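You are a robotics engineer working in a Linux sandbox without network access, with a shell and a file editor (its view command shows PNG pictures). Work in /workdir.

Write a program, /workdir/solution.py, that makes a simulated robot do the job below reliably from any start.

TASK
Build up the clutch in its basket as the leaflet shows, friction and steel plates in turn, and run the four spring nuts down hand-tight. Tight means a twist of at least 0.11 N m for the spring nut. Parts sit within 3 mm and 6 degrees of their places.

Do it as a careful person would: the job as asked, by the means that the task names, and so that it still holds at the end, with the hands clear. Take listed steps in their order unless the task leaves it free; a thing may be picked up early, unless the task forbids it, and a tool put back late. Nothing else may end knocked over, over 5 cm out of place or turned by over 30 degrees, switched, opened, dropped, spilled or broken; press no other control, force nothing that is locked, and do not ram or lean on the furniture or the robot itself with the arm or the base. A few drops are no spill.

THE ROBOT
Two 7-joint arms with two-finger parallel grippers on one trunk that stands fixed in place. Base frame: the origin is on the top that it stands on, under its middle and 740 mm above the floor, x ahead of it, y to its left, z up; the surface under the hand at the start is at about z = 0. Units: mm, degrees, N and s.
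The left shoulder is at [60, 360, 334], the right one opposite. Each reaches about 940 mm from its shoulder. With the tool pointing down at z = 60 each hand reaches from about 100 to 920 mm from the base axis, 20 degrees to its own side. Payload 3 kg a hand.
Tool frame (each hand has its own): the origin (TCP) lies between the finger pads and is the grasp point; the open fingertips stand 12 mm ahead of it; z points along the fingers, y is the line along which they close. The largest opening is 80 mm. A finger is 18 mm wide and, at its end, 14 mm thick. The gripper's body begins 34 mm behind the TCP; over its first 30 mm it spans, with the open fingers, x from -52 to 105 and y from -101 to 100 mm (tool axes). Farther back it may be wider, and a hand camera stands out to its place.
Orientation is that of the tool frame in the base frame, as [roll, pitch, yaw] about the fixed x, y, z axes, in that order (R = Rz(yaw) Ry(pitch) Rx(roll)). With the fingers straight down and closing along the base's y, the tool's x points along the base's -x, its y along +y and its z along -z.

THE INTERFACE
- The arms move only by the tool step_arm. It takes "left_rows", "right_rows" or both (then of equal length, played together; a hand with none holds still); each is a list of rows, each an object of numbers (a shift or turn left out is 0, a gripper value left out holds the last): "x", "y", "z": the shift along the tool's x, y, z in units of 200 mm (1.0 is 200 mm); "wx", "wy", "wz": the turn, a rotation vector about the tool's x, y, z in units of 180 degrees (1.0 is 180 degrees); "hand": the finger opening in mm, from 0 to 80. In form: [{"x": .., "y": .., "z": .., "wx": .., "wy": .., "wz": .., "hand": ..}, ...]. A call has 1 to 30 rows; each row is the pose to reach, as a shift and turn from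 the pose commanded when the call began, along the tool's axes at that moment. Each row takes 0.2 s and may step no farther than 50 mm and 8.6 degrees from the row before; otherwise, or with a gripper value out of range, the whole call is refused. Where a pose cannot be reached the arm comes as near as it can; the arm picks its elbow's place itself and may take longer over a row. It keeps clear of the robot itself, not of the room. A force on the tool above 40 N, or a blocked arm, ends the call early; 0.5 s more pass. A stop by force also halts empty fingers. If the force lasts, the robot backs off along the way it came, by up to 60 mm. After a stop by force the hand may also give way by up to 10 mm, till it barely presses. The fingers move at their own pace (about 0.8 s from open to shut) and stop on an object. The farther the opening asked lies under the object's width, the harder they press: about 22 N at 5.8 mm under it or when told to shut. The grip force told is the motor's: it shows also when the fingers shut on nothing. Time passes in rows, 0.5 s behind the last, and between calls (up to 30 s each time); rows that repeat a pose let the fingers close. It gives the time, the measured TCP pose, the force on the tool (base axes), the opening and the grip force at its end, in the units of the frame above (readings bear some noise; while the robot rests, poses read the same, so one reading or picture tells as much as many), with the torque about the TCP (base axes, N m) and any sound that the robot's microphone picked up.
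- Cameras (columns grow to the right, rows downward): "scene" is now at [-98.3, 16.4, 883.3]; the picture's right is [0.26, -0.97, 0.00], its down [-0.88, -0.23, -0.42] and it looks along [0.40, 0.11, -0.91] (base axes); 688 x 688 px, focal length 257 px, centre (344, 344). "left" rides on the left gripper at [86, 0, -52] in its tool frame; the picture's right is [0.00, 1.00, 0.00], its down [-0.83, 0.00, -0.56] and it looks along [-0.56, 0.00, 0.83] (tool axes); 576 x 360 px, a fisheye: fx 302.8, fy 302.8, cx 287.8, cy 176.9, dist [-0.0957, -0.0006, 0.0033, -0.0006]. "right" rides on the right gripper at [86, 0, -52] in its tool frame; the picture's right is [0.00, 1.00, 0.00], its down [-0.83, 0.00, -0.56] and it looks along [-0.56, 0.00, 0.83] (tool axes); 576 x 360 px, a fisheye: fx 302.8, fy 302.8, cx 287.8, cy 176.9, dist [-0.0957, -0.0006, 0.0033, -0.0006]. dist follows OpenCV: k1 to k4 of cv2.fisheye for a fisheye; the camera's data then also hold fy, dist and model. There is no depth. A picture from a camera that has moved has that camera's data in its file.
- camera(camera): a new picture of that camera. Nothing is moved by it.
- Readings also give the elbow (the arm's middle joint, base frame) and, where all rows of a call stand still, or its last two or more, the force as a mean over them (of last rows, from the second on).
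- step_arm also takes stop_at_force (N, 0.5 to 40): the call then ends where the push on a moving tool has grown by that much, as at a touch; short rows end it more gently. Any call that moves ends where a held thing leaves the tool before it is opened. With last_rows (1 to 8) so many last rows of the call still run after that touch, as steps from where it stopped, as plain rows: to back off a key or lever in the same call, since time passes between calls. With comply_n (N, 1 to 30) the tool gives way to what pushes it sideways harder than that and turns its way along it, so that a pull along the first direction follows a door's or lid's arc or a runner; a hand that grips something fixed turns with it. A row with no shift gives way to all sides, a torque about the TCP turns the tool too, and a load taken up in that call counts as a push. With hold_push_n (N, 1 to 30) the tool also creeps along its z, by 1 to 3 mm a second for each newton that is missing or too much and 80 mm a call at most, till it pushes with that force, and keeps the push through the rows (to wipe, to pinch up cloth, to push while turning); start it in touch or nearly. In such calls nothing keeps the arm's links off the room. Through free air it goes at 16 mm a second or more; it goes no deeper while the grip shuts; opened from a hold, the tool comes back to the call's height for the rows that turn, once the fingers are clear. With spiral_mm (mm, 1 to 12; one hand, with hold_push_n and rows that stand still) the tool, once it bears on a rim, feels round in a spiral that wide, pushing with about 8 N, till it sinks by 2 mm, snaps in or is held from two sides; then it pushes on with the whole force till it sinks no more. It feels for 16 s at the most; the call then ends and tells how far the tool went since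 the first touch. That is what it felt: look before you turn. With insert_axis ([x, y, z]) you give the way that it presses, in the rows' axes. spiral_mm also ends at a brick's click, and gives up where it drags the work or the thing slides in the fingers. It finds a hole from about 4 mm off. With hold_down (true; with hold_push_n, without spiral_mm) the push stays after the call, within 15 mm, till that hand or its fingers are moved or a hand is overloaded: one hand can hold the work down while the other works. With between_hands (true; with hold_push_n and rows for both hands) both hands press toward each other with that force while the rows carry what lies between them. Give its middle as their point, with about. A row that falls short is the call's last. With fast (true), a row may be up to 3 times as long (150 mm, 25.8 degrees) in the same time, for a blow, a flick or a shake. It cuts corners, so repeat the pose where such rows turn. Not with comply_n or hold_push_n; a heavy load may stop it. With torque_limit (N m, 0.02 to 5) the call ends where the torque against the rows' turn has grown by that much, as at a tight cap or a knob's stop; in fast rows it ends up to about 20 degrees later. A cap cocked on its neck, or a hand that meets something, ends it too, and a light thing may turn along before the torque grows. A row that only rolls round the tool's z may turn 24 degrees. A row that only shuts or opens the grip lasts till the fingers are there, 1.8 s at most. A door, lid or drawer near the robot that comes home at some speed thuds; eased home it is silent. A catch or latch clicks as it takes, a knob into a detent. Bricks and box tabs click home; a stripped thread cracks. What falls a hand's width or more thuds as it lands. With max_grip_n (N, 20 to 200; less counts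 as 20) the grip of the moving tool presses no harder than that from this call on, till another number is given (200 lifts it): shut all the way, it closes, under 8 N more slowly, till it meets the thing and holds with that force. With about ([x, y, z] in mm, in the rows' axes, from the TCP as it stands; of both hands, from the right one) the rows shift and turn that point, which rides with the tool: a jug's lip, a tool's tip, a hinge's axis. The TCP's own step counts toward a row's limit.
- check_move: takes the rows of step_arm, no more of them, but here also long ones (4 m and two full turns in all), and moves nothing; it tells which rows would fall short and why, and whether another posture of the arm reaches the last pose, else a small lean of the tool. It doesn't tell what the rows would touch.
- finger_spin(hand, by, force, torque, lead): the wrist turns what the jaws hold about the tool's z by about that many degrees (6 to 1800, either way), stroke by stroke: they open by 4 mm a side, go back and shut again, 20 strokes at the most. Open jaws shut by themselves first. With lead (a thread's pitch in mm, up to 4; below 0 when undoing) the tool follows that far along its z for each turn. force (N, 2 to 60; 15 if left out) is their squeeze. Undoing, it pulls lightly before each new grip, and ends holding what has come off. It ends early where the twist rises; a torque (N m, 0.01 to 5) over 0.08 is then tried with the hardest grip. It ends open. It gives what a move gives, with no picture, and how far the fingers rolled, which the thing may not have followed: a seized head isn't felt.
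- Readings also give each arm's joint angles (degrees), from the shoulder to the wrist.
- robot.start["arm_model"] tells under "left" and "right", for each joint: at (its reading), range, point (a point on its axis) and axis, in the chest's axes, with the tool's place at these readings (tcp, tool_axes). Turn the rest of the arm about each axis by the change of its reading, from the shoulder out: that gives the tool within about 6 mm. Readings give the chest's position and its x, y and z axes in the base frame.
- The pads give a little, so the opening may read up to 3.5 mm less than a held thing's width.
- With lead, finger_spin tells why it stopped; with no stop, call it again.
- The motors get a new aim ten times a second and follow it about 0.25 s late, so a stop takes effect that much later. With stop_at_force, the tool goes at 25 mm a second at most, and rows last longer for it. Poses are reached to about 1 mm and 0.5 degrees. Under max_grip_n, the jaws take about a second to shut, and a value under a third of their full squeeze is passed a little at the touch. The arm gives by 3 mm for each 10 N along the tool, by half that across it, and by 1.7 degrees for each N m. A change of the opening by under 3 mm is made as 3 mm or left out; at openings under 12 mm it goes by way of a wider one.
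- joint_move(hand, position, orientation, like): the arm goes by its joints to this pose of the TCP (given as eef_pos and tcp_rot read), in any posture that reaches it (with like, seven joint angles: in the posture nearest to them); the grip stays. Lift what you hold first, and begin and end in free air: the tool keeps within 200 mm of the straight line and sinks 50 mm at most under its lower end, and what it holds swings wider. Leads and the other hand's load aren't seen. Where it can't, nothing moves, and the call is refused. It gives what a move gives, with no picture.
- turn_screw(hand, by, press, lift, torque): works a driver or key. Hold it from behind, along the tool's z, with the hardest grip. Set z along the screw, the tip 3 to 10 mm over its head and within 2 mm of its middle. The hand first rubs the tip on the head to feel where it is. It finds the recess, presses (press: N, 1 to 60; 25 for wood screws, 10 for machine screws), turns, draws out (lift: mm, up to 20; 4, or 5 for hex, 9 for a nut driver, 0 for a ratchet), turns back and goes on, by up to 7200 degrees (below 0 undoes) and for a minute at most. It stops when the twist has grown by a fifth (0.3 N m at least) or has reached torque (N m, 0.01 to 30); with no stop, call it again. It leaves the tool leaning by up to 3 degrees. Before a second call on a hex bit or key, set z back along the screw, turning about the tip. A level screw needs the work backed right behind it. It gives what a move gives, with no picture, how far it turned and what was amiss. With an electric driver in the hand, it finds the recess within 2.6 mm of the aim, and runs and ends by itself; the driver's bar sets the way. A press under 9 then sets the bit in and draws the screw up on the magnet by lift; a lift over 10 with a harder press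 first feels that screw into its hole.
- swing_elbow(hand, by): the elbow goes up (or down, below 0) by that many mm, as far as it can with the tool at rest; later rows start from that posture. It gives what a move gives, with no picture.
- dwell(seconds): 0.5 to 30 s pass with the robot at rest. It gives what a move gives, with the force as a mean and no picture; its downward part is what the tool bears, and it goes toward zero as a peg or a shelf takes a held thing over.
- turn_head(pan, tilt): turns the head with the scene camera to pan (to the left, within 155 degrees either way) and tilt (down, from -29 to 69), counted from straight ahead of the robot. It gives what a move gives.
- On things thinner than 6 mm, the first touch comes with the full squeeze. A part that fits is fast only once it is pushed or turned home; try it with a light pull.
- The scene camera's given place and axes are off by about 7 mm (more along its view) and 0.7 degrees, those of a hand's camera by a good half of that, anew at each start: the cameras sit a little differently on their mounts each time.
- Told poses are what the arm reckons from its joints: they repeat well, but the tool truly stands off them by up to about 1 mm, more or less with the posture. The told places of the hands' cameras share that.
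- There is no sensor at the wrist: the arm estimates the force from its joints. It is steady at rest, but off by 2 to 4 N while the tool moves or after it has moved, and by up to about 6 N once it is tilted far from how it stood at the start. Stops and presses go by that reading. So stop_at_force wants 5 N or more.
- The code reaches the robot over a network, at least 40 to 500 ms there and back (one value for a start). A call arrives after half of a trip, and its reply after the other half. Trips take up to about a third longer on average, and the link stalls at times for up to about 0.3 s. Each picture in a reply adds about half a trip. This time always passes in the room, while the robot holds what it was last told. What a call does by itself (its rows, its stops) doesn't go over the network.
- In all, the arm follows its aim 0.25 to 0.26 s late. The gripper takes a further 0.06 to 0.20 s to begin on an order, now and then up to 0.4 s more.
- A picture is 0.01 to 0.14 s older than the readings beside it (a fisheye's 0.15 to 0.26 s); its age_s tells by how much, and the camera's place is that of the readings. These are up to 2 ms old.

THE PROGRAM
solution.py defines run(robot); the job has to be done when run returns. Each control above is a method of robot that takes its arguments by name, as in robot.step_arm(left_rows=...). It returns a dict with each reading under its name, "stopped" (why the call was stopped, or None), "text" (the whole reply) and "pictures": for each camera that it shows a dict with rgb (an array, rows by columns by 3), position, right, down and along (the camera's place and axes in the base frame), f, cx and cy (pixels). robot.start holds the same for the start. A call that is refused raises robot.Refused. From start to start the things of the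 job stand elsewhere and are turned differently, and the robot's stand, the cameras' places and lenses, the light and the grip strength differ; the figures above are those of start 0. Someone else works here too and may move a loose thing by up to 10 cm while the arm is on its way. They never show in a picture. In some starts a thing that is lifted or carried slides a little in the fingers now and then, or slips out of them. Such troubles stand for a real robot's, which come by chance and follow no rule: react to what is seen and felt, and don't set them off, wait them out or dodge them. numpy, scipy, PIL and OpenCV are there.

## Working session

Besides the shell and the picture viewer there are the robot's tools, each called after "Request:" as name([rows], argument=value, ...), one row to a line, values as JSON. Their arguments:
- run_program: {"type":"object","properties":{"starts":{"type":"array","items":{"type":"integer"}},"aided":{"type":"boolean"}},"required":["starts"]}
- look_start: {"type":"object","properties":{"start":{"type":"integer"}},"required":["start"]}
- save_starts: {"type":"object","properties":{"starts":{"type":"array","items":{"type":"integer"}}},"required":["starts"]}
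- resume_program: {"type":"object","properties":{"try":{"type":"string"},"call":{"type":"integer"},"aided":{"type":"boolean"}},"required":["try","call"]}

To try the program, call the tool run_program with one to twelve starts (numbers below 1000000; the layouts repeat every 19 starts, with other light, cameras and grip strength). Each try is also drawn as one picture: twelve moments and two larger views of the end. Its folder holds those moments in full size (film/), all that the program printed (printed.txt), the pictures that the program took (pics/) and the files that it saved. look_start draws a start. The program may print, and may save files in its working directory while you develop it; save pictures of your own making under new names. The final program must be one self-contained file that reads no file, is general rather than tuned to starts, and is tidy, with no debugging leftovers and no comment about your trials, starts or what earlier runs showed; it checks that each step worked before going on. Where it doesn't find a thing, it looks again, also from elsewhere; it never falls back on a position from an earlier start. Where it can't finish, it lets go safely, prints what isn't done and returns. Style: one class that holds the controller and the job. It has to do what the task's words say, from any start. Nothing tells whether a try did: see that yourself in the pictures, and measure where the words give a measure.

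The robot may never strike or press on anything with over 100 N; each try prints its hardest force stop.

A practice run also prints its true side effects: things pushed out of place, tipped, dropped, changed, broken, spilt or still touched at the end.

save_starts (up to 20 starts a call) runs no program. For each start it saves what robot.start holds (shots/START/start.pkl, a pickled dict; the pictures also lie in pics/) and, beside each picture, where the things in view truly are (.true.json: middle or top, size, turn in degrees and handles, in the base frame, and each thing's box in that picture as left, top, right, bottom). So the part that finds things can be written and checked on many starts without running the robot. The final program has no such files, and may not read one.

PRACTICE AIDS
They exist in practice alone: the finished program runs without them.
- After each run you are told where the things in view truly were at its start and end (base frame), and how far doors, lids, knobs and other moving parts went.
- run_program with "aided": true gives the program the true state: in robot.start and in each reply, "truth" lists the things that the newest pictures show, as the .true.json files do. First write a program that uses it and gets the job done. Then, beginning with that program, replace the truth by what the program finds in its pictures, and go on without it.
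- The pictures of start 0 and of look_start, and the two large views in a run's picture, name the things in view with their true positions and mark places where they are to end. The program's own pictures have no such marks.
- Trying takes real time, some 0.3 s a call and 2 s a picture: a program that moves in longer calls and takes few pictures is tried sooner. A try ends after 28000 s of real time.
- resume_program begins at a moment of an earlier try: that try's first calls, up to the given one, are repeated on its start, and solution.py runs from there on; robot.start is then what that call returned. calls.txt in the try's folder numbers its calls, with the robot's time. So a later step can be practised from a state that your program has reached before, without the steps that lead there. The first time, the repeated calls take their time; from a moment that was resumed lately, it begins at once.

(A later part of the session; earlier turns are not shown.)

Request:
run_program(starts=[20,21,22,23,24,25,26,27,28,29,30,31], aided=true)

```text
start 20: the program ran to its end; ended at 177 s after 74 calls; force stops 0; side effects: none; picture: runs/041_start20/film.png
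truly, at the start (base frame, mm): thrust washer middle [340.0, 5.0, 18.0], turned -90.0 degrees; clutch hub middle [243.0, 290.0, 39.0], turned 180.0 degrees; friction plate middle [460.0, 450.0, 18.0], turned -90.0 degrees; steel plate middle [460.0, -30.0, 17.0], turned -90.0 degrees; friction plate middle [460.0, 290.0, 18.0], turned -90.0 degrees; steel plate middle [460.0, -190.0, 17.0], turned -90.0 degrees; friction plate middle [460.0, 130.0, 18.0], turned -90.0 degrees; pressure plate middle [277.0, 512.0, 17.0], turned 95.0 degrees; lifter plate middle [260.0, -5.0, 14.0], turned -90.0 degrees; clutch spring middle [286.0, -305.0, 12.0], turned 36.0 degrees; clutch spring middle [207.0, -145.0, 21.0], turned 162.0 degrees; clutch spring middle [269.0, -207.0, 21.0], turned -47.0 degrees; clutch spring middle [316.0, -125.0, 21.0], turned -178.0 degrees; release bearing middle [355.0, -105.0, 14.0], turned -90.0 degrees; push pin middle [367.0, -164.0, 18.0], turned 18.0 degrees; clutch leaflet middle [660.0, 130.0, 133.0], turned -90.0 degrees
truly, at the end (base frame, mm): thrust washer middle [317.0, 18.0, 15.0], turned 88.0 degrees; clutch hub middle [279.0, 159.0, 101.0], turned 180.0 degrees; friction plate middle [460.0, 450.0, 18.0], turned -90.0 degrees; steel plate middle [460.0, -30.0, 17.0], turned -90.0 degrees; friction plate middle [460.0, 290.0, 18.0], turned -90.0 degrees; steel plate middle [460.0, -190.0, 17.0], turned -90.0 degrees; friction plate middle [460.0, 130.0, 18.0], turned -90.0 degrees; pressure plate middle [277.0, 512.0, 17.0], turned 95.0 degrees; lifter plate middle [260.0, -5.0, 14.0], turned -90.0 degrees; clutch spring middle [286.0, -305.0, 12.0], turned 36.0 degrees; clutch spring middle [207.0, -145.0, 21.0], turned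 162.0 degrees; clutch spring middle [269.0, -207.0, 21.0], turned -47.0 degrees; clutch spring middle [316.0, -125.0, 21.0], turned -178.0 degrees; release bearing middle [355.0, -105.0, 14.0], turned -90.0 degrees; push pin middle [367.0, -164.0, 18.0], turned 18.0 degrees; spring nut middle [276.0, -163.0, 17.0], turned -53.0 degrees
fitted 1 calls 74 t 177 cpu 12 mem 251

start 21: the program ran to its end; ended at 169 s after 75 calls; force stops 0; side effects: none; picture: runs/041_start21/film.png
truly, at the start (base frame, mm): thrust washer middle [340.0, 5.0, 18.0], turned -90.0 degrees; clutch hub middle [309.0, 289.0, 39.0], turned -153.0 degrees; friction plate middle [460.0, 450.0, 18.0], turned -90.0 degrees; steel plate middle [460.0, -30.0, 17.0], turned -90.0 degrees; friction plate middle [460.0, 290.0, 18.0], turned -90.0 degrees; steel plate middle [460.0, -190.0, 17.0], turned -90.0 degrees; friction plate middle [460.0, 130.0, 18.0], turned -90.0 degrees; pressure plate middle [258.0, 446.0, 17.0], turned 85.0 degrees; lifter plate middle [260.0, -5.0, 14.0], turned -90.0 degrees; clutch spring middle [129.0, -99.0, 12.0], turned 153.0 degrees; clutch spring middle [159.0, -178.0, 12.0], turned -117.0 degrees; clutch spring middle [280.0, -260.0, 21.0], turned -47.0 degrees; clutch spring middle [219.0, -99.0, 21.0], turned 120.0 degrees; release bearing middle [355.0, -91.0, 14.0], turned 105.0 degrees; push pin middle [313.0, -64.0, 18.0], turned 63.0 degrees; spring nut middle [227.0, -308.0, 8.0], turned 164.0 degrees
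truly, at the end (base frame, mm): thrust washer middle [332.0, 37.0, 14.0], turned -87.0 degrees; clutch hub middle [289.0, 167.0, 101.0], turned -105.0 degrees; friction plate middle [460.0, 450.0, 18.0], turned -90.0 degrees; steel plate middle [460.0, -30.0, 17.0], turned -90.0 degrees; friction plate middle [460.0, 290.0, 18.0], turned -90.0 degrees; steel plate middle [460.0, -190.0, 17.0], turned -90.0 degrees; friction plate middle [460.0, 130.0, 18.0], turned -90.0 degrees; pressure plate middle [258.0, 446.0, 17.0], turned 85.0 degrees; lifter plate middle [260.0, -5.0, 14.0], turned -90.0 degrees; clutch spring middle [129.0, -99.0, 12.0], turned 153.0 degrees; clutch spring middle [159.0, -178.0, 12.0], turned -117.0 degrees; clutch spring middle [280.0, -260.0, 21.0], turned -47.0 degrees; clutch spring middle [219.0, -99.0, 21.0], turned 120.0 degrees; release bearing middle [355.0, -91.0, 14.0], turned 105.0 degrees; push pin middle [313.0, -64.0, 18.0], turned 63.0 degrees; spring nut middle [46.0, -132.0, 8.0], turned 87.0 degrees
fitted 1 calls 75 t 169 cpu 14 mem 255

start 22: the program ran to its end; ended at 167 s after 74 calls; force stops 0; side effects: none; picture: runs/041_start22/film.png
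truly, at the start (base frame, mm): thrust washer middle [340.0, 5.0, 18.0], turned -90.0 degrees; clutch hub middle [232.0, 284.0, 39.0], turned 159.0 degrees; friction plate middle [460.0, 450.0, 18.0], turned -90.0 degrees; steel plate middle [460.0, -30.0, 17.0], turned -90.0 degrees; friction plate middle [460.0, 290.0, 18.0], turned -90.0 degrees; steel plate middle [460.0, -190.0, 17.0], turned -90.0 degrees; friction plate middle [460.0, 130.0, 18.0], turned -90.0 degrees; pressure plate middle [238.0, 463.0, 17.0], turned -137.0 degrees; lifter plate middle [260.0, -5.0, 14.0], turned -90.0 degrees; clutch spring middle [226.0, -288.0, 21.0], turned 122.0 degrees; clutch spring middle [173.0, -103.0, 12.0], turned 105.0 degrees; clutch spring middle [90.0, -135.0, 12.0], turned 24.0 degrees; clutch spring middle [215.0, -216.0, 21.0], turned 6.0 degrees; release bearing middle [372.0, -130.0, 14.0], turned 72.0 degrees; push pin middle [327.0, -102.0, 18.0], turned -36.0 degrees; spring nut middle [261.0, -107.0, 17.0], turned 116.0 degrees
truly, at the end (base frame, mm): thrust washer middle [329.0, 41.0, 11.0], turned -90.0 degrees; clutch hub middle [268.0, 183.0, 101.0], turned 173.0 degrees; friction plate middle [460.0, 450.0, 18.0], turned -90.0 degrees; steel plate middle [460.0, -30.0, 17.0], turned -90.0 degrees; friction plate middle [460.0, 290.0, 18.0], turned -90.0 degrees; steel plate middle [460.0, -190.0, 17.0], turned -90.0 degrees; friction plate middle [460.0, 130.0, 18.0], turned -90.0 degrees; pressure plate middle [238.0, 463.0, 17.0], turned -137.0 degrees; lifter plate middle [260.0, -5.0, 14.0], turned -90.0 degrees; clutch spring middle [226.0, -288.0, 21.0], turned 122.0 degrees; clutch spring middle [173.0, -103.0, 12.0], turned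 105.0 degrees; clutch spring middle [90.0, -135.0, 12.0], turned 24.0 degrees; clutch spring middle [215.0, -216.0, 21.0], turned 6.0 degrees; release bearing middle [372.0, -130.0, 14.0], turned 72.0 degrees; push pin middle [327.0, -102.0, 18.0], turned -36.0 degrees; spring nut middle [261.0, -107.0, 17.0], turned 115.0 degrees
fitted 1 calls 74 t 166 cpu 12 mem 250

start 23: the program ran to its end; ended at 164 s after 74 calls; force stops 0; side effects: none; picture: runs/041_start23/film.png
truly, at the start (base frame, mm): thrust washer middle [340.0, 5.0, 18.0], turned -90.0 degrees; clutch hub middle [272.0, 333.0, 39.0], turned 88.0 degrees; friction plate middle [460.0, 450.0, 18.0], turned -90.0 degrees; steel plate middle [460.0, -30.0, 17.0], turned -90.0 degrees; friction plate middle [460.0, 290.0, 18.0], turned -90.0 degrees; steel plate middle [460.0, -190.0, 17.0], turned -90.0 degrees; friction plate middle [460.0, 130.0, 18.0], turned -90.0 degrees; pressure plate middle [323.0, 498.0, 17.0], turned 92.0 degrees; lifter plate middle [260.0, -5.0, 14.0], turned -90.0 degrees; clutch spring middle [279.0, -191.0, 21.0], turned 172.0 degrees; clutch spring middle [201.0, -92.0, 21.0], turned 58.0 degrees; clutch spring middle [181.0, -243.0, 9.0], turned -90.0 degrees; clutch spring middle [318.0, -308.0, 12.0], turned -13.0 degrees; release bearing middle [355.0, -105.0, 14.0], turned -90.0 degrees; push pin middle [466.0, -110.0, 18.0], turned -131.0 degrees; spring nut middle [79.0, -241.0, 8.0], turned -16.0 degrees
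truly, at the end (base frame, mm): thrust washer middle [329.0, 38.0, 14.0], turned -90.0 degrees; clutch hub middle [284.0, 182.0, 101.0], turned 89.0 degrees; friction plate middle [460.0, 450.0, 18.0], turned -90.0 degrees; steel plate middle [460.0, -30.0, 17.0], turned -90.0 degrees; friction plate middle [460.0, 290.0, 18.0], turned -90.0 degrees; steel plate middle [460.0, -190.0, 17.0], turned -90.0 degrees; friction plate middle [460.0, 130.0, 18.0], turned -90.0 degrees; pressure plate middle [323.0, 498.0, 17.0], turned 92.0 degrees; lifter plate middle [260.0, -5.0, 14.0], turned -90.0 degrees; clutch spring middle [279.0, -191.0, 21.0], turned 172.0 degrees; clutch spring middle [201.0, -92.0, 21.0], turned 58.0 degrees; clutch spring middle [181.0, -243.0, 9.0], turned -90.0 degrees; clutch spring middle [318.0, -308.0, 12.0], turned -13.0 degrees; release bearing middle [355.0, -105.0, 14.0], turned -90.0 degrees; push pin middle [466.0, -110.0, 18.0], turned -131.0 degrees; spring nut middle [79.0, -241.0, 8.0], turned -16.0 degrees
fitted 1 calls 74 t 164 cpu 13 mem 255

start 24: the program ran to its end; ended at 163 s after 74 calls; force stops 0; side effects: none; picture: runs/041_start24/film.png
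truly, at the start (base frame, mm): thrust washer middle [340.0, 5.0, 18.0], turned -90.0 degrees; clutch hub middle [308.0, 290.0, 39.0], turned -109.0 degrees; friction plate middle [460.0, 450.0, 18.0], turned -90.0 degrees; steel plate middle [460.0, -30.0, 17.0], turned -90.0 degrees; friction plate middle [460.0, 290.0, 18.0], turned -90.0 degrees; steel plate middle [460.0, -190.0, 17.0], turned -90.0 degrees; friction plate middle [460.0, 130.0, 18.0], turned -90.0 degrees; pressure plate middle [248.0, 525.0, 17.0], turned 47.0 degrees; lifter plate middle [260.0, -5.0, 14.0], turned -90.0 degrees; clutch spring middle [312.0, -281.0, 21.0], turned 104.0 degrees; clutch spring middle [257.0, -123.0, 21.0], turned -48.0 degrees; clutch spring middle [259.0, -254.0, 21.0], turned -161.0 degrees; clutch spring middle [152.0, -254.0, 12.0], turned -134.0 degrees; release bearing middle [350.0, -46.0, 14.0], turned -6.0 degrees; push pin middle [338.0, -235.0, 18.0], turned 29.0 degrees; spring nut middle [117.0, -148.0, 8.0], turned -32.0 degrees
truly, at the end (base frame, mm): thrust washer middle [290.0, 120.0, 56.0], turned -98.0 degrees; clutch hub middle [295.0, 268.0, 42.0], turned 97.0 degrees; friction plate middle [460.0, 450.0, 18.0], turned -90.0 degrees; steel plate middle [460.0, -30.0, 17.0], turned -90.0 degrees; friction plate middle [460.0, 290.0, 18.0], turned -90.0 degrees; steel plate middle [460.0, -190.0, 17.0], turned -90.0 degrees; friction plate middle [460.0, 130.0, 18.0], turned -90.0 degrees; pressure plate middle [248.0, 525.0, 17.0], turned 47.0 degrees; lifter plate middle [260.0, -5.0, 14.0], turned -90.0 degrees; clutch spring middle [312.0, -281.0, 21.0], turned 104.0 degrees; clutch spring middle [257.0, -123.0, 21.0], turned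 -48.0 degrees; clutch spring middle [259.0, -254.0, 21.0], turned -161.0 degrees; clutch spring middle [152.0, -254.0, 12.0], turned -134.0 degrees; release bearing middle [350.0, -46.0, 14.0], turned -6.0 degrees; push pin middle [338.0, -235.0, 18.0], turned 28.0 degrees; spring nut middle [117.0, -148.0, 8.0], turned -32.0 degrees
fitted 1 calls 74 t 162 cpu 14 mem 258

start 25: the program ran to its end; ended at 168 s after 74 calls; force stops 0; side effects: none; picture: runs/041_start25/film.png
truly, at the start (base frame, mm): thrust washer middle [340.0, 5.0, 18.0], turned -90.0 degrees; clutch hub middle [233.0, 312.0, 39.0], turned 89.0 degrees; friction plate middle [460.0, 450.0, 18.0], turned -90.0 degrees; steel plate middle [460.0, -30.0, 17.0], turned -90.0 degrees; friction plate middle [460.0, 290.0, 18.0], turned -90.0 degrees; steel plate middle [460.0, -190.0, 17.0], turned -90.0 degrees; friction plate middle [460.0, 130.0, 18.0], turned -90.0 degrees; pressure plate middle [262.0, 510.0, 17.0], turned -35.0 degrees; lifter plate middle [260.0, -5.0, 14.0], turned -90.0 degrees; clutch spring middle [259.0, -241.0, 21.0], turned 167.0 degrees; clutch spring middle [296.0, -289.0, 21.0], turned 102.0 degrees; clutch spring middle [131.0, -189.0, 12.0], turned -143.0 degrees; clutch spring middle [201.0, -203.0, 21.0], turned 161.0 degrees; release bearing middle [359.0, -68.0, 14.0], turned -27.0 degrees; push pin middle [338.0, -169.0, 18.0], turned -1.0 degrees; spring nut middle [77.0, -248.0, 8.0], turned 62.0 degrees
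truly, at the end (base frame, mm): thrust washer middle [282.0, 130.0, 45.0], turned -91.0 degrees; clutch hub middle [265.0, 228.0, 70.0], turned 84.0 degrees; friction plate middle [460.0, 450.0, 18.0], turned -90.0 degrees; steel plate middle [460.0, -30.0, 17.0], turned -90.0 degrees; friction plate middle [460.0, 290.0, 18.0], turned -90.0 degrees; steel plate middle [460.0, -190.0, 17.0], turned -90.0 degrees; friction plate middle [460.0, 130.0, 18.0], turned -90.0 degrees; pressure plate middle [262.0, 510.0, 17.0], turned -36.0 degrees; lifter plate middle [260.0, -5.0, 14.0], turned -90.0 degrees; clutch spring middle [259.0, -241.0, 21.0], turned 167.0 degrees; clutch spring middle [296.0, -289.0, 21.0], turned 102.0 degrees; clutch spring middle [131.0, -189.0, 12.0], turned -143.0 degrees; clutch spring middle [201.0, -203.0, 21.0], turned 161.0 degrees; release bearing middle [359.0, -68.0, 14.0], turned -27.0 degrees; push pin middle [338.0, -169.0, 18.0], turned -1.0 degrees; spring nut middle [161.0, -112.0, 8.0], turned -161.0 degrees
fitted 1 calls 74 t 167 cpu 13 mem 250

start 26: the program ran to its end; ended at 161 s after 75 calls; force stops 0; side effects: none; picture: runs/041_start26/film.png
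truly, at the start (base frame, mm): thrust washer middle [290.0, 5.0, 18.0], turned -90.0 degrees; clutch hub middle [232.0, 295.0, 39.0], turned -90.0 degrees; friction plate middle [410.0, 450.0, 18.0], turned -90.0 degrees; steel plate middle [410.0, -30.0, 17.0], turned -90.0 degrees; friction plate middle [410.0, 290.0, 18.0], turned -90.0 degrees; steel plate middle [410.0, -190.0, 17.0], turned -90.0 degrees; friction plate middle [410.0, 130.0, 18.0], turned -90.0 degrees; pressure plate middle [265.0, 451.0, 17.0], turned 0.0 degrees; lifter plate middle [210.0, -5.0, 14.0], turned -90.0 degrees; clutch spring middle [107.0, -97.0, 12.0], turned 65.0 degrees; clutch spring middle [199.0, -136.0, 21.0], turned -17.0 degrees; clutch spring middle [241.0, -167.0, 21.0], turned -136.0 degrees; clutch spring middle [140.0, -196.0, 12.0], turned -175.0 degrees; release bearing middle [293.0, -122.0, 14.0], turned -36.0 degrees; spring nut middle [129.0, -243.0, 8.0], turned 90.0 degrees; spring nut middle [172.0, -280.0, 17.0], turned 43.0 degrees
truly, at the end (base frame, mm): thrust washer middle [252.0, 99.0, 45.0], turned -93.0 degrees; clutch hub middle [238.0, 226.0, 71.0], turned -92.0 degrees; friction plate middle [410.0, 450.0, 18.0], turned -90.0 degrees; steel plate middle [410.0, -30.0, 17.0], turned -90.0 degrees; friction plate middle [410.0, 290.0, 18.0], turned -90.0 degrees; steel plate middle [410.0, -190.0, 17.0], turned -90.0 degrees; friction plate middle [410.0, 130.0, 18.0], turned -90.0 degrees; pressure plate middle [265.0, 451.0, 17.0], turned 0.0 degrees; lifter plate middle [210.0, -5.0, 14.0], turned -90.0 degrees; clutch spring middle [107.0, -97.0, 12.0], turned 65.0 degrees; clutch spring middle [199.0, -136.0, 21.0], turned -17.0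 degrees; clutch spring middle [241.0, -167.0, 21.0], turned -136.0 degrees; clutch spring middle [140.0, -196.0, 12.0], turned -175.0 degrees; release bearing middle [293.0, -122.0, 14.0], turned -36.0 degrees; push pin middle [221.0, -67.0, 18.0], turned -167.0 degrees; spring nut middle [99.0, -171.0, 8.0], turned -146.0 degrees
fitted 1 calls 75 t 161 cpu 12 mem 255

start 27: the program ran to its end; ended at 165 s after 75 calls; force stops 0; side effects: none; picture: runs/041_start27/film.png
truly, at the start (base frame, mm): thrust washer middle [340.0, 5.0, 18.0], turned -90.0 degrees; clutch hub middle [241.0, 279.0, 39.0], turned -83.0 degrees; friction plate middle [460.0, 450.0, 18.0], turned -90.0 degrees; steel plate middle [460.0, -30.0, 17.0], turned -90.0 degrees; friction plate middle [460.0, 290.0, 18.0], turned -90.0 degrees; steel plate middle [460.0, -190.0, 17.0], turned -90.0 degrees; friction plate middle [460.0, 130.0, 18.0], turned -90.0 degrees; pressure plate middle [307.0, 470.0, 17.0], turned -55.0 degrees; lifter plate middle [260.0, -5.0, 14.0], turned -90.0 degrees; clutch spring middle [317.0, -186.0, 21.0], turned -94.0 degrees; clutch spring middle [306.0, -117.0, 21.0], turned 99.0 degrees; clutch spring middle [129.0, -261.0, 12.0], turned -86.0 degrees; clutch spring middle [250.0, -103.0, 21.0], turned 29.0 degrees; release bearing middle [355.0, -105.0, 14.0], turned -90.0 degrees; push pin middle [472.0, -109.0, 18.0], turned 14.0 degrees; clutch leaflet middle [660.0, 130.0, 133.0], turned -90.0 degrees
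truly, at the end (base frame, mm): thrust washer middle [301.0, 100.0, 45.0], turned 139.0 degrees; clutch hub middle [259.0, 235.0, 68.0], turned -89.0 degrees; friction plate middle [460.0, 450.0, 18.0], turned -90.0 degrees; steel plate middle [460.0, -30.0, 17.0], turned -90.0 degrees; friction plate middle [460.0, 290.0, 18.0], turned -90.0 degrees; steel plate middle [460.0, -190.0, 17.0], turned -90.0 degrees; friction plate middle [460.0, 130.0, 18.0], turned -90.0 degrees; pressure plate middle [307.0, 470.0, 17.0], turned -55.0 degrees; lifter plate middle [260.0, -5.0, 14.0], turned -90.0 degrees; clutch spring middle [317.0, -186.0, 21.0], turned -94.0 degrees; clutch spring middle [306.0, -117.0, 21.0], turned 99.0 degrees; clutch spring middle [129.0, -261.0, 12.0], turned -86.0 degrees; clutch spring middle [250.0, -103.0, 21.0], turned 29.0 degrees; release bearing middle [355.0, -105.0, 14.0], turned -90.0 degrees; push pin middle [472.0, -109.0, 18.0], turned 14.0 degrees; spring nut middle [129.0, -143.0, 8.0], turned -174.0 degrees
fitted 1 calls 75 t 165 cpu 12 mem 253

start 28: the program ran to its end; ended at 168 s after 74 calls; force stops 0; side effects: none; picture: runs/041_start28/film.png
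truly, at the start (base frame, mm): thrust washer middle [340.0, 5.0, 18.0], turned -90.0 degrees; clutch hub middle [265.0, 290.0, 39.0], turned 58.0 degrees; friction plate middle [460.0, 450.0, 18.0], turned -90.0 degrees; steel plate middle [460.0, -30.0, 17.0], turned -90.0 degrees; friction plate middle [460.0, 290.0, 18.0], turned -90.0 degrees; steel plate middle [460.0, -190.0, 17.0], turned -90.0 degrees; friction plate middle [460.0, 130.0, 18.0], turned -90.0 degrees; pressure plate middle [278.0, 540.0, 17.0], turned -7.0 degrees; lifter plate middle [260.0, -5.0, 14.0], turned -90.0 degrees; clutch spring middle [229.0, -231.0, 21.0], turned -85.0 degrees; clutch spring middle [176.0, -83.0, 9.0], turned -91.0 degrees; clutch spring middle [258.0, -280.0, 21.0], turned 10.0 degrees; clutch spring middle [218.0, -161.0, 21.0], turned -91.0 degrees; release bearing middle [326.0, -88.0, 14.0], turned -117.0 degrees; push pin middle [328.0, -155.0, 18.0], turned -35.0 degrees; spring nut middle [280.0, -190.0, 17.0], turned 78.0 degrees
truly, at the end (base frame, mm): thrust washer middle [281.0, 133.0, 56.0], turned 114.0 degrees; clutch hub middle [277.0, 231.0, 70.0], turned 66.0 degrees; friction plate middle [460.0, 450.0, 18.0], turned -90.0 degrees; steel plate middle [460.0, -30.0, 17.0], turned -90.0 degrees; friction plate middle [460.0, 290.0, 18.0], turned -90.0 degrees; steel plate middle [460.0, -190.0, 17.0], turned -90.0 degrees; friction plate middle [460.0, 130.0, 18.0], turned -90.0 degrees; pressure plate middle [278.0, 540.0, 17.0], turned -7.0 degrees; lifter plate middle [260.0, -5.0, 14.0], turned -90.0 degrees; clutch spring middle [229.0, -231.0, 21.0], turned -85.0 degrees; clutch spring middle [176.0, -83.0, 9.0], turned -91.0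 degrees; clutch spring middle [258.0, -280.0, 21.0], turned 10.0 degrees; clutch spring middle [218.0, -161.0, 21.0], turned -91.0 degrees; release bearing middle [326.0, -88.0, 14.0], turned -117.0 degrees; push pin middle [328.0, -155.0, 18.0], turned -35.0 degrees; spring nut middle [280.0, -190.0, 17.0], turned 78.0 degrees
fitted 1 calls 74 t 168 cpu 13 mem 255

start 29: the program ran to its end; ended at 159 s after 74 calls; force stops 0; side effects: none; picture: runs/041_start29/film.png
truly, at the start (base frame, mm): thrust washer middle [340.0, 5.0, 18.0], turned -90.0 degrees; clutch hub middle [238.0, 286.0, 39.0], turned 103.0 degrees; friction plate middle [460.0, 450.0, 18.0], turned -90.0 degrees; steel plate middle [460.0, -30.0, 17.0], turned -90.0 degrees; friction plate middle [460.0, 290.0, 18.0], turned -90.0 degrees; steel plate middle [460.0, -190.0, 17.0], turned -90.0 degrees; friction plate middle [460.0, 130.0, 18.0], turned -90.0 degrees; pressure plate middle [266.0, 536.0, 17.0], turned -80.0 degrees; lifter plate middle [260.0, -5.0, 14.0], turned -90.0 degrees; clutch spring middle [240.0, -164.0, 21.0], turned -16.0 degrees; clutch spring middle [293.0, -98.0, 21.0], turned -45.0 degrees; clutch spring middle [166.0, -237.0, 12.0], turned 21.0 degrees; clutch spring middle [134.0, -195.0, 12.0], turned -172.0 degrees; release bearing middle [370.0, -165.0, 14.0], turned 73.0 degrees; push pin middle [319.0, -46.0, 18.0], turned 31.0 degrees; spring nut middle [214.0, -129.0, 17.0], turned 19.0 degrees
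truly, at the end (base frame, mm): thrust washer middle [317.0, 123.0, 45.0], turned 79.0 degrees; clutch hub middle [256.0, 243.0, 66.0], turned 95.0 degrees; friction plate middle [460.0, 450.0, 18.0], turned -90.0 degrees; steel plate middle [460.0, -30.0, 17.0], turned -90.0 degrees; friction plate middle [460.0, 290.0, 18.0], turned -90.0 degrees; steel plate middle [460.0, -190.0, 17.0], turned -90.0 degrees; friction plate middle [460.0, 130.0, 18.0], turned -90.0 degrees; pressure plate middle [266.0, 536.0, 17.0], turned -80.0 degrees; lifter plate middle [260.0, -5.0, 14.0], turned -90.0 degrees; clutch spring middle [240.0, -164.0, 21.0], turned -16.0 degrees; clutch spring middle [293.0, -98.0, 21.0], turned -45.0 degrees; clutch spring middle [166.0, -237.0, 12.0], turned 21.0 degrees; clutch spring middle [134.0, -195.0, 12.0], turned -172.0 degrees; release bearing middle [370.0, -165.0, 14.0], turned 73.0 degrees; push pin middle [319.0, -46.0, 18.0], turned 30.0 degrees; spring nut middle [214.0, -129.0, 17.0], turned 19.0 degrees
fitted 1 calls 74 t 159 cpu 13 mem 251

start 30: the program ran to its end; ended at 177 s after 74 calls; force stops 0; side effects: none; picture: runs/041_start30/film.png
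truly, at the start (base frame, mm): thrust washer middle [340.0, 5.0, 18.0], turned -90.0 degrees; clutch hub middle [256.0, 296.0, 39.0], turned 45.0 degrees; friction plate middle [460.0, 450.0, 18.0], turned -90.0 degrees; steel plate middle [460.0, -30.0, 17.0], turned -90.0 degrees; friction plate middle [460.0, 290.0, 18.0], turned -90.0 degrees; steel plate middle [460.0, -190.0, 17.0], turned -90.0 degrees; friction plate middle [460.0, 130.0, 18.0], turned -90.0 degrees; pressure plate middle [252.0, 491.0, 17.0], turned 149.0 degrees; lifter plate middle [260.0, -5.0, 14.0], turned -90.0 degrees; clutch spring middle [247.0, -130.0, 21.0], turned 149.0 degrees; clutch spring middle [214.0, -315.0, 9.0], turned 1.0 degrees; clutch spring middle [179.0, -175.0, 9.0], turned -90.0 degrees; clutch spring middle [258.0, -306.0, 12.0], turned -140.0 degrees; release bearing middle [351.0, -127.0, 14.0], turned 149.0 degrees; push pin middle [353.0, -71.0, 18.0], turned 178.0 degrees; spring nut middle [304.0, -307.0, 8.0], turned -179.0 degrees
truly, at the end (base frame, mm): thrust washer middle [363.0, 13.0, 15.0], turned -176.0 degrees; clutch hub middle [273.0, 246.0, 65.0], turned 17.0 degrees; friction plate middle [460.0, 450.0, 18.0], turned -90.0 degrees; steel plate middle [460.0, -30.0, 17.0], turned -90.0 degrees; friction plate middle [460.0, 290.0, 18.0], turned -90.0 degrees; steel plate middle [460.0, -190.0, 17.0], turned -90.0 degrees; friction plate middle [460.0, 130.0, 18.0], turned -90.0 degrees; pressure plate middle [252.0, 491.0, 17.0], turned 149.0 degrees; lifter plate middle [260.0, -5.0, 14.0], turned -90.0 degrees; clutch spring middle [247.0, -130.0, 21.0], turned 149.0 degrees; clutch spring middle [214.0, -315.0, 9.0], turned 1.0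 degrees; clutch spring middle [179.0, -175.0, 9.0], turned -90.0 degrees; clutch spring middle [258.0, -306.0, 12.0], turned -140.0 degrees; release bearing middle [351.0, -127.0, 14.0], turned 149.0 degrees; push pin middle [353.0, -71.0, 18.0], turned 178.0 degrees; spring nut middle [304.0, -307.0, 8.0], turned -179.0 degrees
fitted 1 calls 74 t 177 cpu 13 mem 258

start 31: the program ran to its end; ended at 217 s after 94 calls; force stops 0; side effects: none; picture: runs/041_start31/film.png
truly, at the start (base frame, mm): thrust washer middle [340.0, 5.0, 18.0], turned -90.0 degrees; clutch hub middle [236.0, 336.0, 39.0], turned 100.0 degrees; friction plate middle [460.0, 450.0, 18.0], turned -90.0 degrees; steel plate middle [460.0, -30.0, 17.0], turned -90.0 degrees; friction plate middle [460.0, 290.0, 18.0], turned -90.0 degrees; steel plate middle [460.0, -190.0, 17.0], turned -90.0 degrees; friction plate middle [460.0, 130.0, 18.0], turned -90.0 degrees; pressure plate middle [222.0, 516.0, 17.0], turned 52.0 degrees; lifter plate middle [260.0, -5.0, 14.0], turned -90.0 degrees; clutch spring middle [274.0, -112.0, 21.0], turned -90.0 degrees; clutch spring middle [269.0, -168.0, 21.0], turned 135.0 degrees; clutch spring middle [159.0, -224.0, 12.0], turned 114.0 degrees; clutch spring middle [55.0, -239.0, 12.0], turned 168.0 degrees; release bearing middle [372.0, -113.0, 14.0], turned 171.0 degrees; push pin middle [336.0, -64.0, 18.0], turned 45.0 degrees; spring nut middle [316.0, -199.0, 17.0], turned -122.0 degrees
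truly, at the end (base frame, mm): thrust washer middle [305.0, -2.0, 11.0], turned 81.0 degrees; clutch hub middle [282.0, 130.0, 75.0], turned 91.0 degrees; friction plate middle [460.0, 450.0, 18.0], turned -90.0 degrees; steel plate middle [460.0, -30.0, 17.0], turned -90.0 degrees; friction plate middle [460.0, 290.0, 18.0], turned -90.0 degrees; steel plate middle [460.0, -190.0, 17.0], turned -90.0 degrees; friction plate middle [460.0, 130.0, 18.0], turned -90.0 degrees; pressure plate middle [222.0, 516.0, 17.0], turned 52.0 degrees; lifter plate middle [260.0, -5.0, 14.0], turned -90.0 degrees; clutch spring middle [274.0, -112.0, 21.0], turned -91.0 degrees; clutch spring middle [269.0, -168.0, 21.0], turned 135.0 degrees; clutch spring middle [159.0, -224.0, 12.0], turned 114.0 degrees; clutch spring middle [55.0, -239.0, 12.0], turned 168.0 degrees; release bearing middle [372.0, -113.0, 14.0], turned 171.0 degrees; push pin middle [336.0, -64.0, 18.0], turned 45.0 degrees; spring nut middle [316.0, -199.0, 17.0], turned -122.0 degrees
fitted 1 calls 94 t 216 cpu 14 mem 253
```

```bash
cd /workdir; ls; wc -l src/*.py; cat src/a_geometry.py src/b_parts.py
```

```text
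__pycache__
all_truth.txt
ba.py
cam.py
clutch.py
core.py
dev.py
dev2.py
devrun.py
dv.py
dw.py
e1.py
ed.py
kin.py
lg.sh
meas.py
mk.sh
mk0.sh
mkdev.sh
mon.txt
mont.py
mounts.pkl
o1.txt
o2.txt
parts0.py
pics
probe1.py
probe2.py
probe3.py
probe4.py
probe5.py
probe6.py
probe7.py
refit.pkl
refit.py
runs
s1.py
shots
small.pkl
solution.py
src
src_025
src_027
src_038
start0
t1.py
t10.py
t2.py
t3.py
t4.py
t5.py
t6.py
t7.py
t8.py
t9.py
u1.py
u2.py
u3.py
u4.py
u5.py
u6.py
u7.py
u8.py
v
vis.py
vw.py
w1.py
w2.py
w3.py
w4.py
w5.py
w6.py
w7.py
x0.npy
x1.py
x2.py
x3.py
x4.py
x5.py
x6.py
xl.npy
xr.npy
y1.py
y2.py
y3.py
y4.py
y5.py
y6.py
y7.py
z1.py
z2.py
z3.py
z4.py
z5.py
z6.py
   88 src/a_geometry.py
  137 src/b_parts.py
  161 src/c_pictures.py
  113 src/d_room.py
  332 src/e_job.py
  509 src/f_work.py
 1340 total
"""Builds up a motorcycle clutch in its basket with two arms and their hand cameras (units: mm, degrees, N)."""
from contextlib import suppress
from itertools import product
from types import SimpleNamespace as Record

import cv2
import numpy as np
from scipy.ndimage import gaussian_filter1d, maximum_filter
from scipy.spatial.transform import Rotation


# ---------------------------------------------------------------- poses (4 x 4 matrices)

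def pose(x=0.0, y=0.0, z=0.0, rx=0.0, ry=0.0, rz=0.0):
    """A shift and a rotation vector as one matrix."""
    T = np.eye(4)
    T[:3, :3] = cv2.Rodrigues(np.radians([float(rx), ry, rz]))[0]
    T[:3, 3] = x, y, z
    return T


def numbers(T):
    """The six numbers that pose() makes T of."""
    return np.r_[T[:3, 3], Rotation.from_matrix(T[:3, :3]).as_rotvec(degrees=True)]


def inverse(T):
    return np.linalg.inv(T)


def carry(T, points):
    return np.asarray(points, float) @ T[:3, :3].T + T[:3, 3]


def nudged(T, *change, **named):
    """T shifted, and turned about its own origin, along the axes of the frame that it is given in."""
    moved = pose(*change, **named)
    moved[:3, :3] = moved[:3, :3] @ T[:3, :3]
    moved[:3, 3] += T[:3, 3]
    return moved


def heading(T):
    """The turn about the vertical, read from the y axis, which stays level when T is pitched."""
    return np.degrees(np.arctan2(-T[0, 1], T[1, 1]))


def lean(T):
    return np.degrees(np.arccos(np.clip(T[2, 2], -1, 1)))


def lying(T):
    return 45 < lean(T) < 135


def facing(T):
    """The turn about the vertical of a resting part: that of its axis if it lies."""
    return np.degrees(np.arctan2(T[1, 2], T[0, 2])) if lying(T) else heading(T)


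def apart(A, B):
    return np.hypot(*(A[:2, 3] - B[:2, 3]))


def wrap(angle, period=360.0):
    return (angle + period / 2) % period - period / 2


def line(poses, pace):
    """Steps of at most pace mm and 8 degrees from pose to pose."""
    path = []
    for first, last in zip(poses, poses[1:]):
        change = numbers(inverse(first) @ last)
        count = int(max(np.linalg.norm(change[:3]) / pace, np.linalg.norm(change[3:]) / 8)) + 1
        path += [first @ pose(*change * (i + 1) / count) for i in range(count)]
    return path


def tool(x, y, z, yaw=0.0, pitch=0.0):
    """A hand that points down; with pitch its fingers swing toward its camera's side."""
    return pose(x, y, z, rz=yaw) @ pose(ry=pitch + 180)


def backed(T, rise):
    """A hand drawn up from its work and, if it is pitched, half way backward."""
    return nudged(T, *rise * T[:2, 2] / (T[2, 2] - 1), rise)


# ---------------------------------------------------------------- the parts

def shape(radius, *layers, **facts):
    """Stacks layers (z0, z1, outline test[, edges seen: t top, b bottom, s sides]) to a solid with its edges.

    The layers' heights count from the part's foot, its frame lies half way up.
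    """
    cell, spacing, height = 0.1 + 0.05 * (radius > 45), 0.6 + radius / 50, max(layer[1] for layer in layers)
    half = int(radius / cell) + 12
    x, y = np.meshgrid(*[np.arange(-half, half + 1, dtype=np.float32) * cell] * 2)
    r, angle = np.hypot(x, y), np.arctan2(y, x)
    eighth, quarter = wrap(angle, np.pi / 4), wrap(angle - np.pi / 4, np.pi / 2)
    g = Record(r=r, square=np.maximum(abs(x), abs(y)), along8=r * np.cos(eighth), across8=abs(r * np.sin(eighth)),
               along4=r * np.cos(quarter), across4=abs(r * np.sin(quarter)))
    g.post = np.hypot(g.along4 - POST_CIRCLE, g.across4)
    part = Record(radius=radius, height=height, cell=cell, half=half, slabs=[], walls=[], **facts)
    points, tangents = [], []
    for z0, z1, test, *seen in layers:
        z0, z1, seen, solid = z0 - height / 2, z1 - height / 2, seen[0] if seen else 'tbs', np.uint8(test(g))
        if z1 > z0:
            part.slabs.append((z0, z1, cv2.erode(solid, np.ones((3, 3))) > 0))
        for chain in cv2.findContours(solid, cv2.RETR_LIST, cv2.CHAIN_APPROX_NONE)[0]:
            line = gaussian_filter1d((chain[:, 0] - half) * cell, 2, axis=0, mode='wrap')
            ahead, behind = np.roll(line, -5, 0) - line, line - np.roll(line, 5, 0)
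            way = (ahead + behind) / np.linalg.norm(ahead + behind, axis=1, keepdims=True)
            bend = abs(wrap(np.arctan2(*ahead.T) - np.arctan2(*behind.T), 2 * np.pi))
            length = np.cumsum(np.linalg.norm(line - np.roll(line, 1, 0), axis=1))
            picks = np.searchsorted(length, np.arange(0, length[-1], spacing))
            picks = picks[bend[picks] < 0.4]
            for z in [z0] * ('b' in seen) + [z1] * ('t' in seen):
                points.append(np.c_[line[picks], np.full(len(picks), z)])
                tangents.append(np.c_[way[picks], np.zeros(len(picks))])
            if 's' in seen and z1 - z0 > 2.5:
                corner = (bend > 0.7) & (bend >= np.roll(bend, 1)) & (bend > np.roll(bend, -1))
                smooth = gaussian_filter1d(way, 6, axis=0, mode='wrap')
                part.walls.append((line, smooth, corner, bend < 0.4, np.arange(z0 + 1, z1 - 0.5, spacing)))
    part.points, part.tangents = np.vstack(points), np.vstack(tangents)
    return part


POST_CIRCLE = 26.0
# period: the turn after which a part looks the same (0: round); tint: its log red/green, log blue/green and
# log brightness against its surroundings, between the radii of band; proof: how well tint and edges together
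# must match before a blot in a picture counts as this part.
PARTS = {
    'basket': shape(
        76, (9, 25.5, lambda g: g.square < 70, 't'), (25.5, 42.4, lambda g: g.r < 63, 't'),
        (42.4, 67.5, lambda g: (g.r > 56.8) & (g.r < 63) & (g.across8 > 7.9)),
        (67.5, 70.8, lambda g: (g.r > 59.2) & (g.r < 62.1) & (g.across8 > 10.3), 't'),
        (42.4, 59, lambda g: g.square < 7.25, 'ts'), (59, 61, lambda g: g.square < 5.2, 't'),
        period=90, tint=(-0.47, 0.13, -0.4), band=(68, 88)),
    'hub': shape(
        55, (0, 3, lambda g: g.r < 55, 'tb'), (3, 15.2, lambda g: (g.r < 38.4) & (g.square > 7.3), 't'),
        (3, 13, lambda g: (g.r < 41.2) & (g.r > 37) & (g.across8 > 4.5)), (15.2, 41.8, lambda g: g.post < 5.6),
        (41.8, 56, lambda g: g.post < 3, 's'), (56, 58.5, lambda g: g.post < 2, 't'),
        period=90, tint=(-0.13, 0.23, 0), band=(0, 55), proof=0.85),
    'pressure plate': shape(
        55.5, (0, 3.8, lambda g: (g.r < 55.3) & (g.post > 6.3), 'tb'), (3.8, 15.8, lambda g: g.r < 13.2),
        period=90, tint=(-0.18, 0.29, 0), band=(0, 55), proof=0.95),
    'friction plate': shape(
        64, (0, 2.3, lambda g: ((g.r < 55.45) | (g.along8 < 63.4) & (g.across8 < 6.3)) & (g.r > 43), 't'),
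        (2.3, 3, lambda g: (g.r < 55) & (g.r > 43.5), ''),
        period=45, tint=(0.16, 0, -0.19), band=(43, 55), proof=0.7),
    'steel plate': shape(
        55.5, (0, 1, lambda g: (g.r < 55.5) & ((g.r > 42.1) | (g.along8 > 39) & (g.across8 < 3)), 't'),
        (1, 1.8, lambda g: (g.r < 55) & (g.r > 42.6), ''),
        period=45, tint=(-0.19, 0.33, 0), band=(42, 55), proof=1.05),
    'lifter': shape(
        36, (0, 4.4, lambda g: ((g.r < 16.4) | (g.along4 < 35) & (g.across4 < 9) & (g.along4 + g.across4 < 40))
             & (g.post > 3.5) & (g.r > 5.9), 'tb'),
        (4.4, 9.2, lambda g: (g.r < 16.4) & (g.r > 14.2), 't'),
        period=90, tint=(0, -0.39, 0), band=(0, 35), proof=0.65),
    'washer': shape(
        19, (0, 3, lambda g: (g.r < 19) & (g.r > 10.4), 'tb'),
        period=0, tint=(0.03, -0.46, 0), band=(10, 19), proof=0.75),
    'bearing': shape(
        13, (0, 8.8, lambda g: (g.r < 13) & (g.r > 5.4)), (8.8, 8.8, lambda g: (g.r < 11) & (g.r > 7.5), 't'),
        period=0, tint=(-0.25, 0.5, 0), band=(0, 13), proof=0.8),
    'spring': shape(
        9, (0, 24, lambda g: (g.r < 8.95) & (g.r > 6.5)),
        period=0, tint=(0.73, 0.11, -0.9), band=(0, 10), proof=0.75),
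    'pin': shape(
        8, (0, 7.6, lambda g: g.r < 4.2, 'bs'), (7.6, 16, lambda g: g.r < 7.9), (16, 18, lambda g: g.r < 6.5, 't'),
        period=0, tint=(0.07, -0.64, 0), band=(0, 8), proof=0.7),
    'nut': shape(
        8, (0, 2.4, lambda g: g.r < 6.5, 'b'), (2.4, 15, lambda g: (g.r < 7.9) & (g.r > 3.3)),
        period=0, tint=(-0.1, 0.16, -0.65), band=(0, 8), proof=0.7)}


def ways(kind):
    """The turns in which a part may rest on a level top: upright and, if it is slim, lying or upside down."""
    part = PARTS[kind]
    found = [pose(rz=yaw) for yaw in np.arange(0, max(part.period, 1), 280 / part.radius)]
    if part.height > 1.5 * part.radius:
        found += [pose(rz=yaw) @ pose(ry=90) for yaw in range(0, 180 if kind == 'spring' else 360, 20)]
        found += [pose(ry=180)] * (kind != 'spring')
    return found


def foot(part, T):
    """The height of the part's lowest point."""
    return T[2, 3] - abs(T[2, 2]) * part.height / 2 - np.hypot(*T[:2, 2]) * part.radius


def blocked(part, points, eye):
    """Which points the part hides from the eye (all in the part's own frame)."""
    ray = eye - points
    reach = np.linalg.norm(ray, axis=1)
    ray /= reach[:, None]
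    nearest, span = -np.sum(points * ray, axis=1), part.radius + part.height / 2
    first, last = np.maximum(nearest - span, 0.4), np.minimum(nearest + span, reach)
    rise = np.where(abs(ray[:, 2]) < 1e-4, 1e-4, ray[:, 2])
    hidden = np.zeros(len(points), bool)
    for z0, z1, solid in part.slabs:
        a, b = (z0 + 0.1 - points[:, 2]) / rise, (z1 - 0.1 - points[:, 2]) / rise
        a, b = np.maximum(np.minimum(a, b), first), np.minimum(np.maximum(a, b), last)
        ask = np.flatnonzero((b > a) & ~hidden)
        t = a[ask, None] + (b - a)[ask, None] * np.linspace(0, 1, 16)
        cells = np.rint((points[ask, None, :2] + t[..., None] * ray[ask, None, :2]) / part.cell).astype(int)
        cells = np.clip(cells + part.half, 0, 2 * part.half)
        hidden[ask] = solid[cells[..., 1], cells[..., 0]].any(axis=1)
    return hidden


def edges(part, eye):
    """Points and directions of the part's edges and outlines that the eye sees."""
    points, tangents = [part.points], [part.tangents]
    for line, way, corner, even, heights in part.walls:
        facing = np.sign(way[:, 0] * (eye[1] - line[:, 1]) - way[:, 1] * (eye[0] - line[:, 0]))
        feet = line[corner | even & (facing != np.roll(facing, 1))]
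        points.append(np.c_[np.repeat(feet, len(heights), 0), np.tile(heights, len(feet))])
        tangents.append(np.tile([0, 0, 1.0], (len(feet) * len(heights), 1)))
    points, tangents = np.vstack(points), np.vstack(tangents)
    seen = ~blocked(part, points, eye)
    return points[seen], tangents[seen]
```

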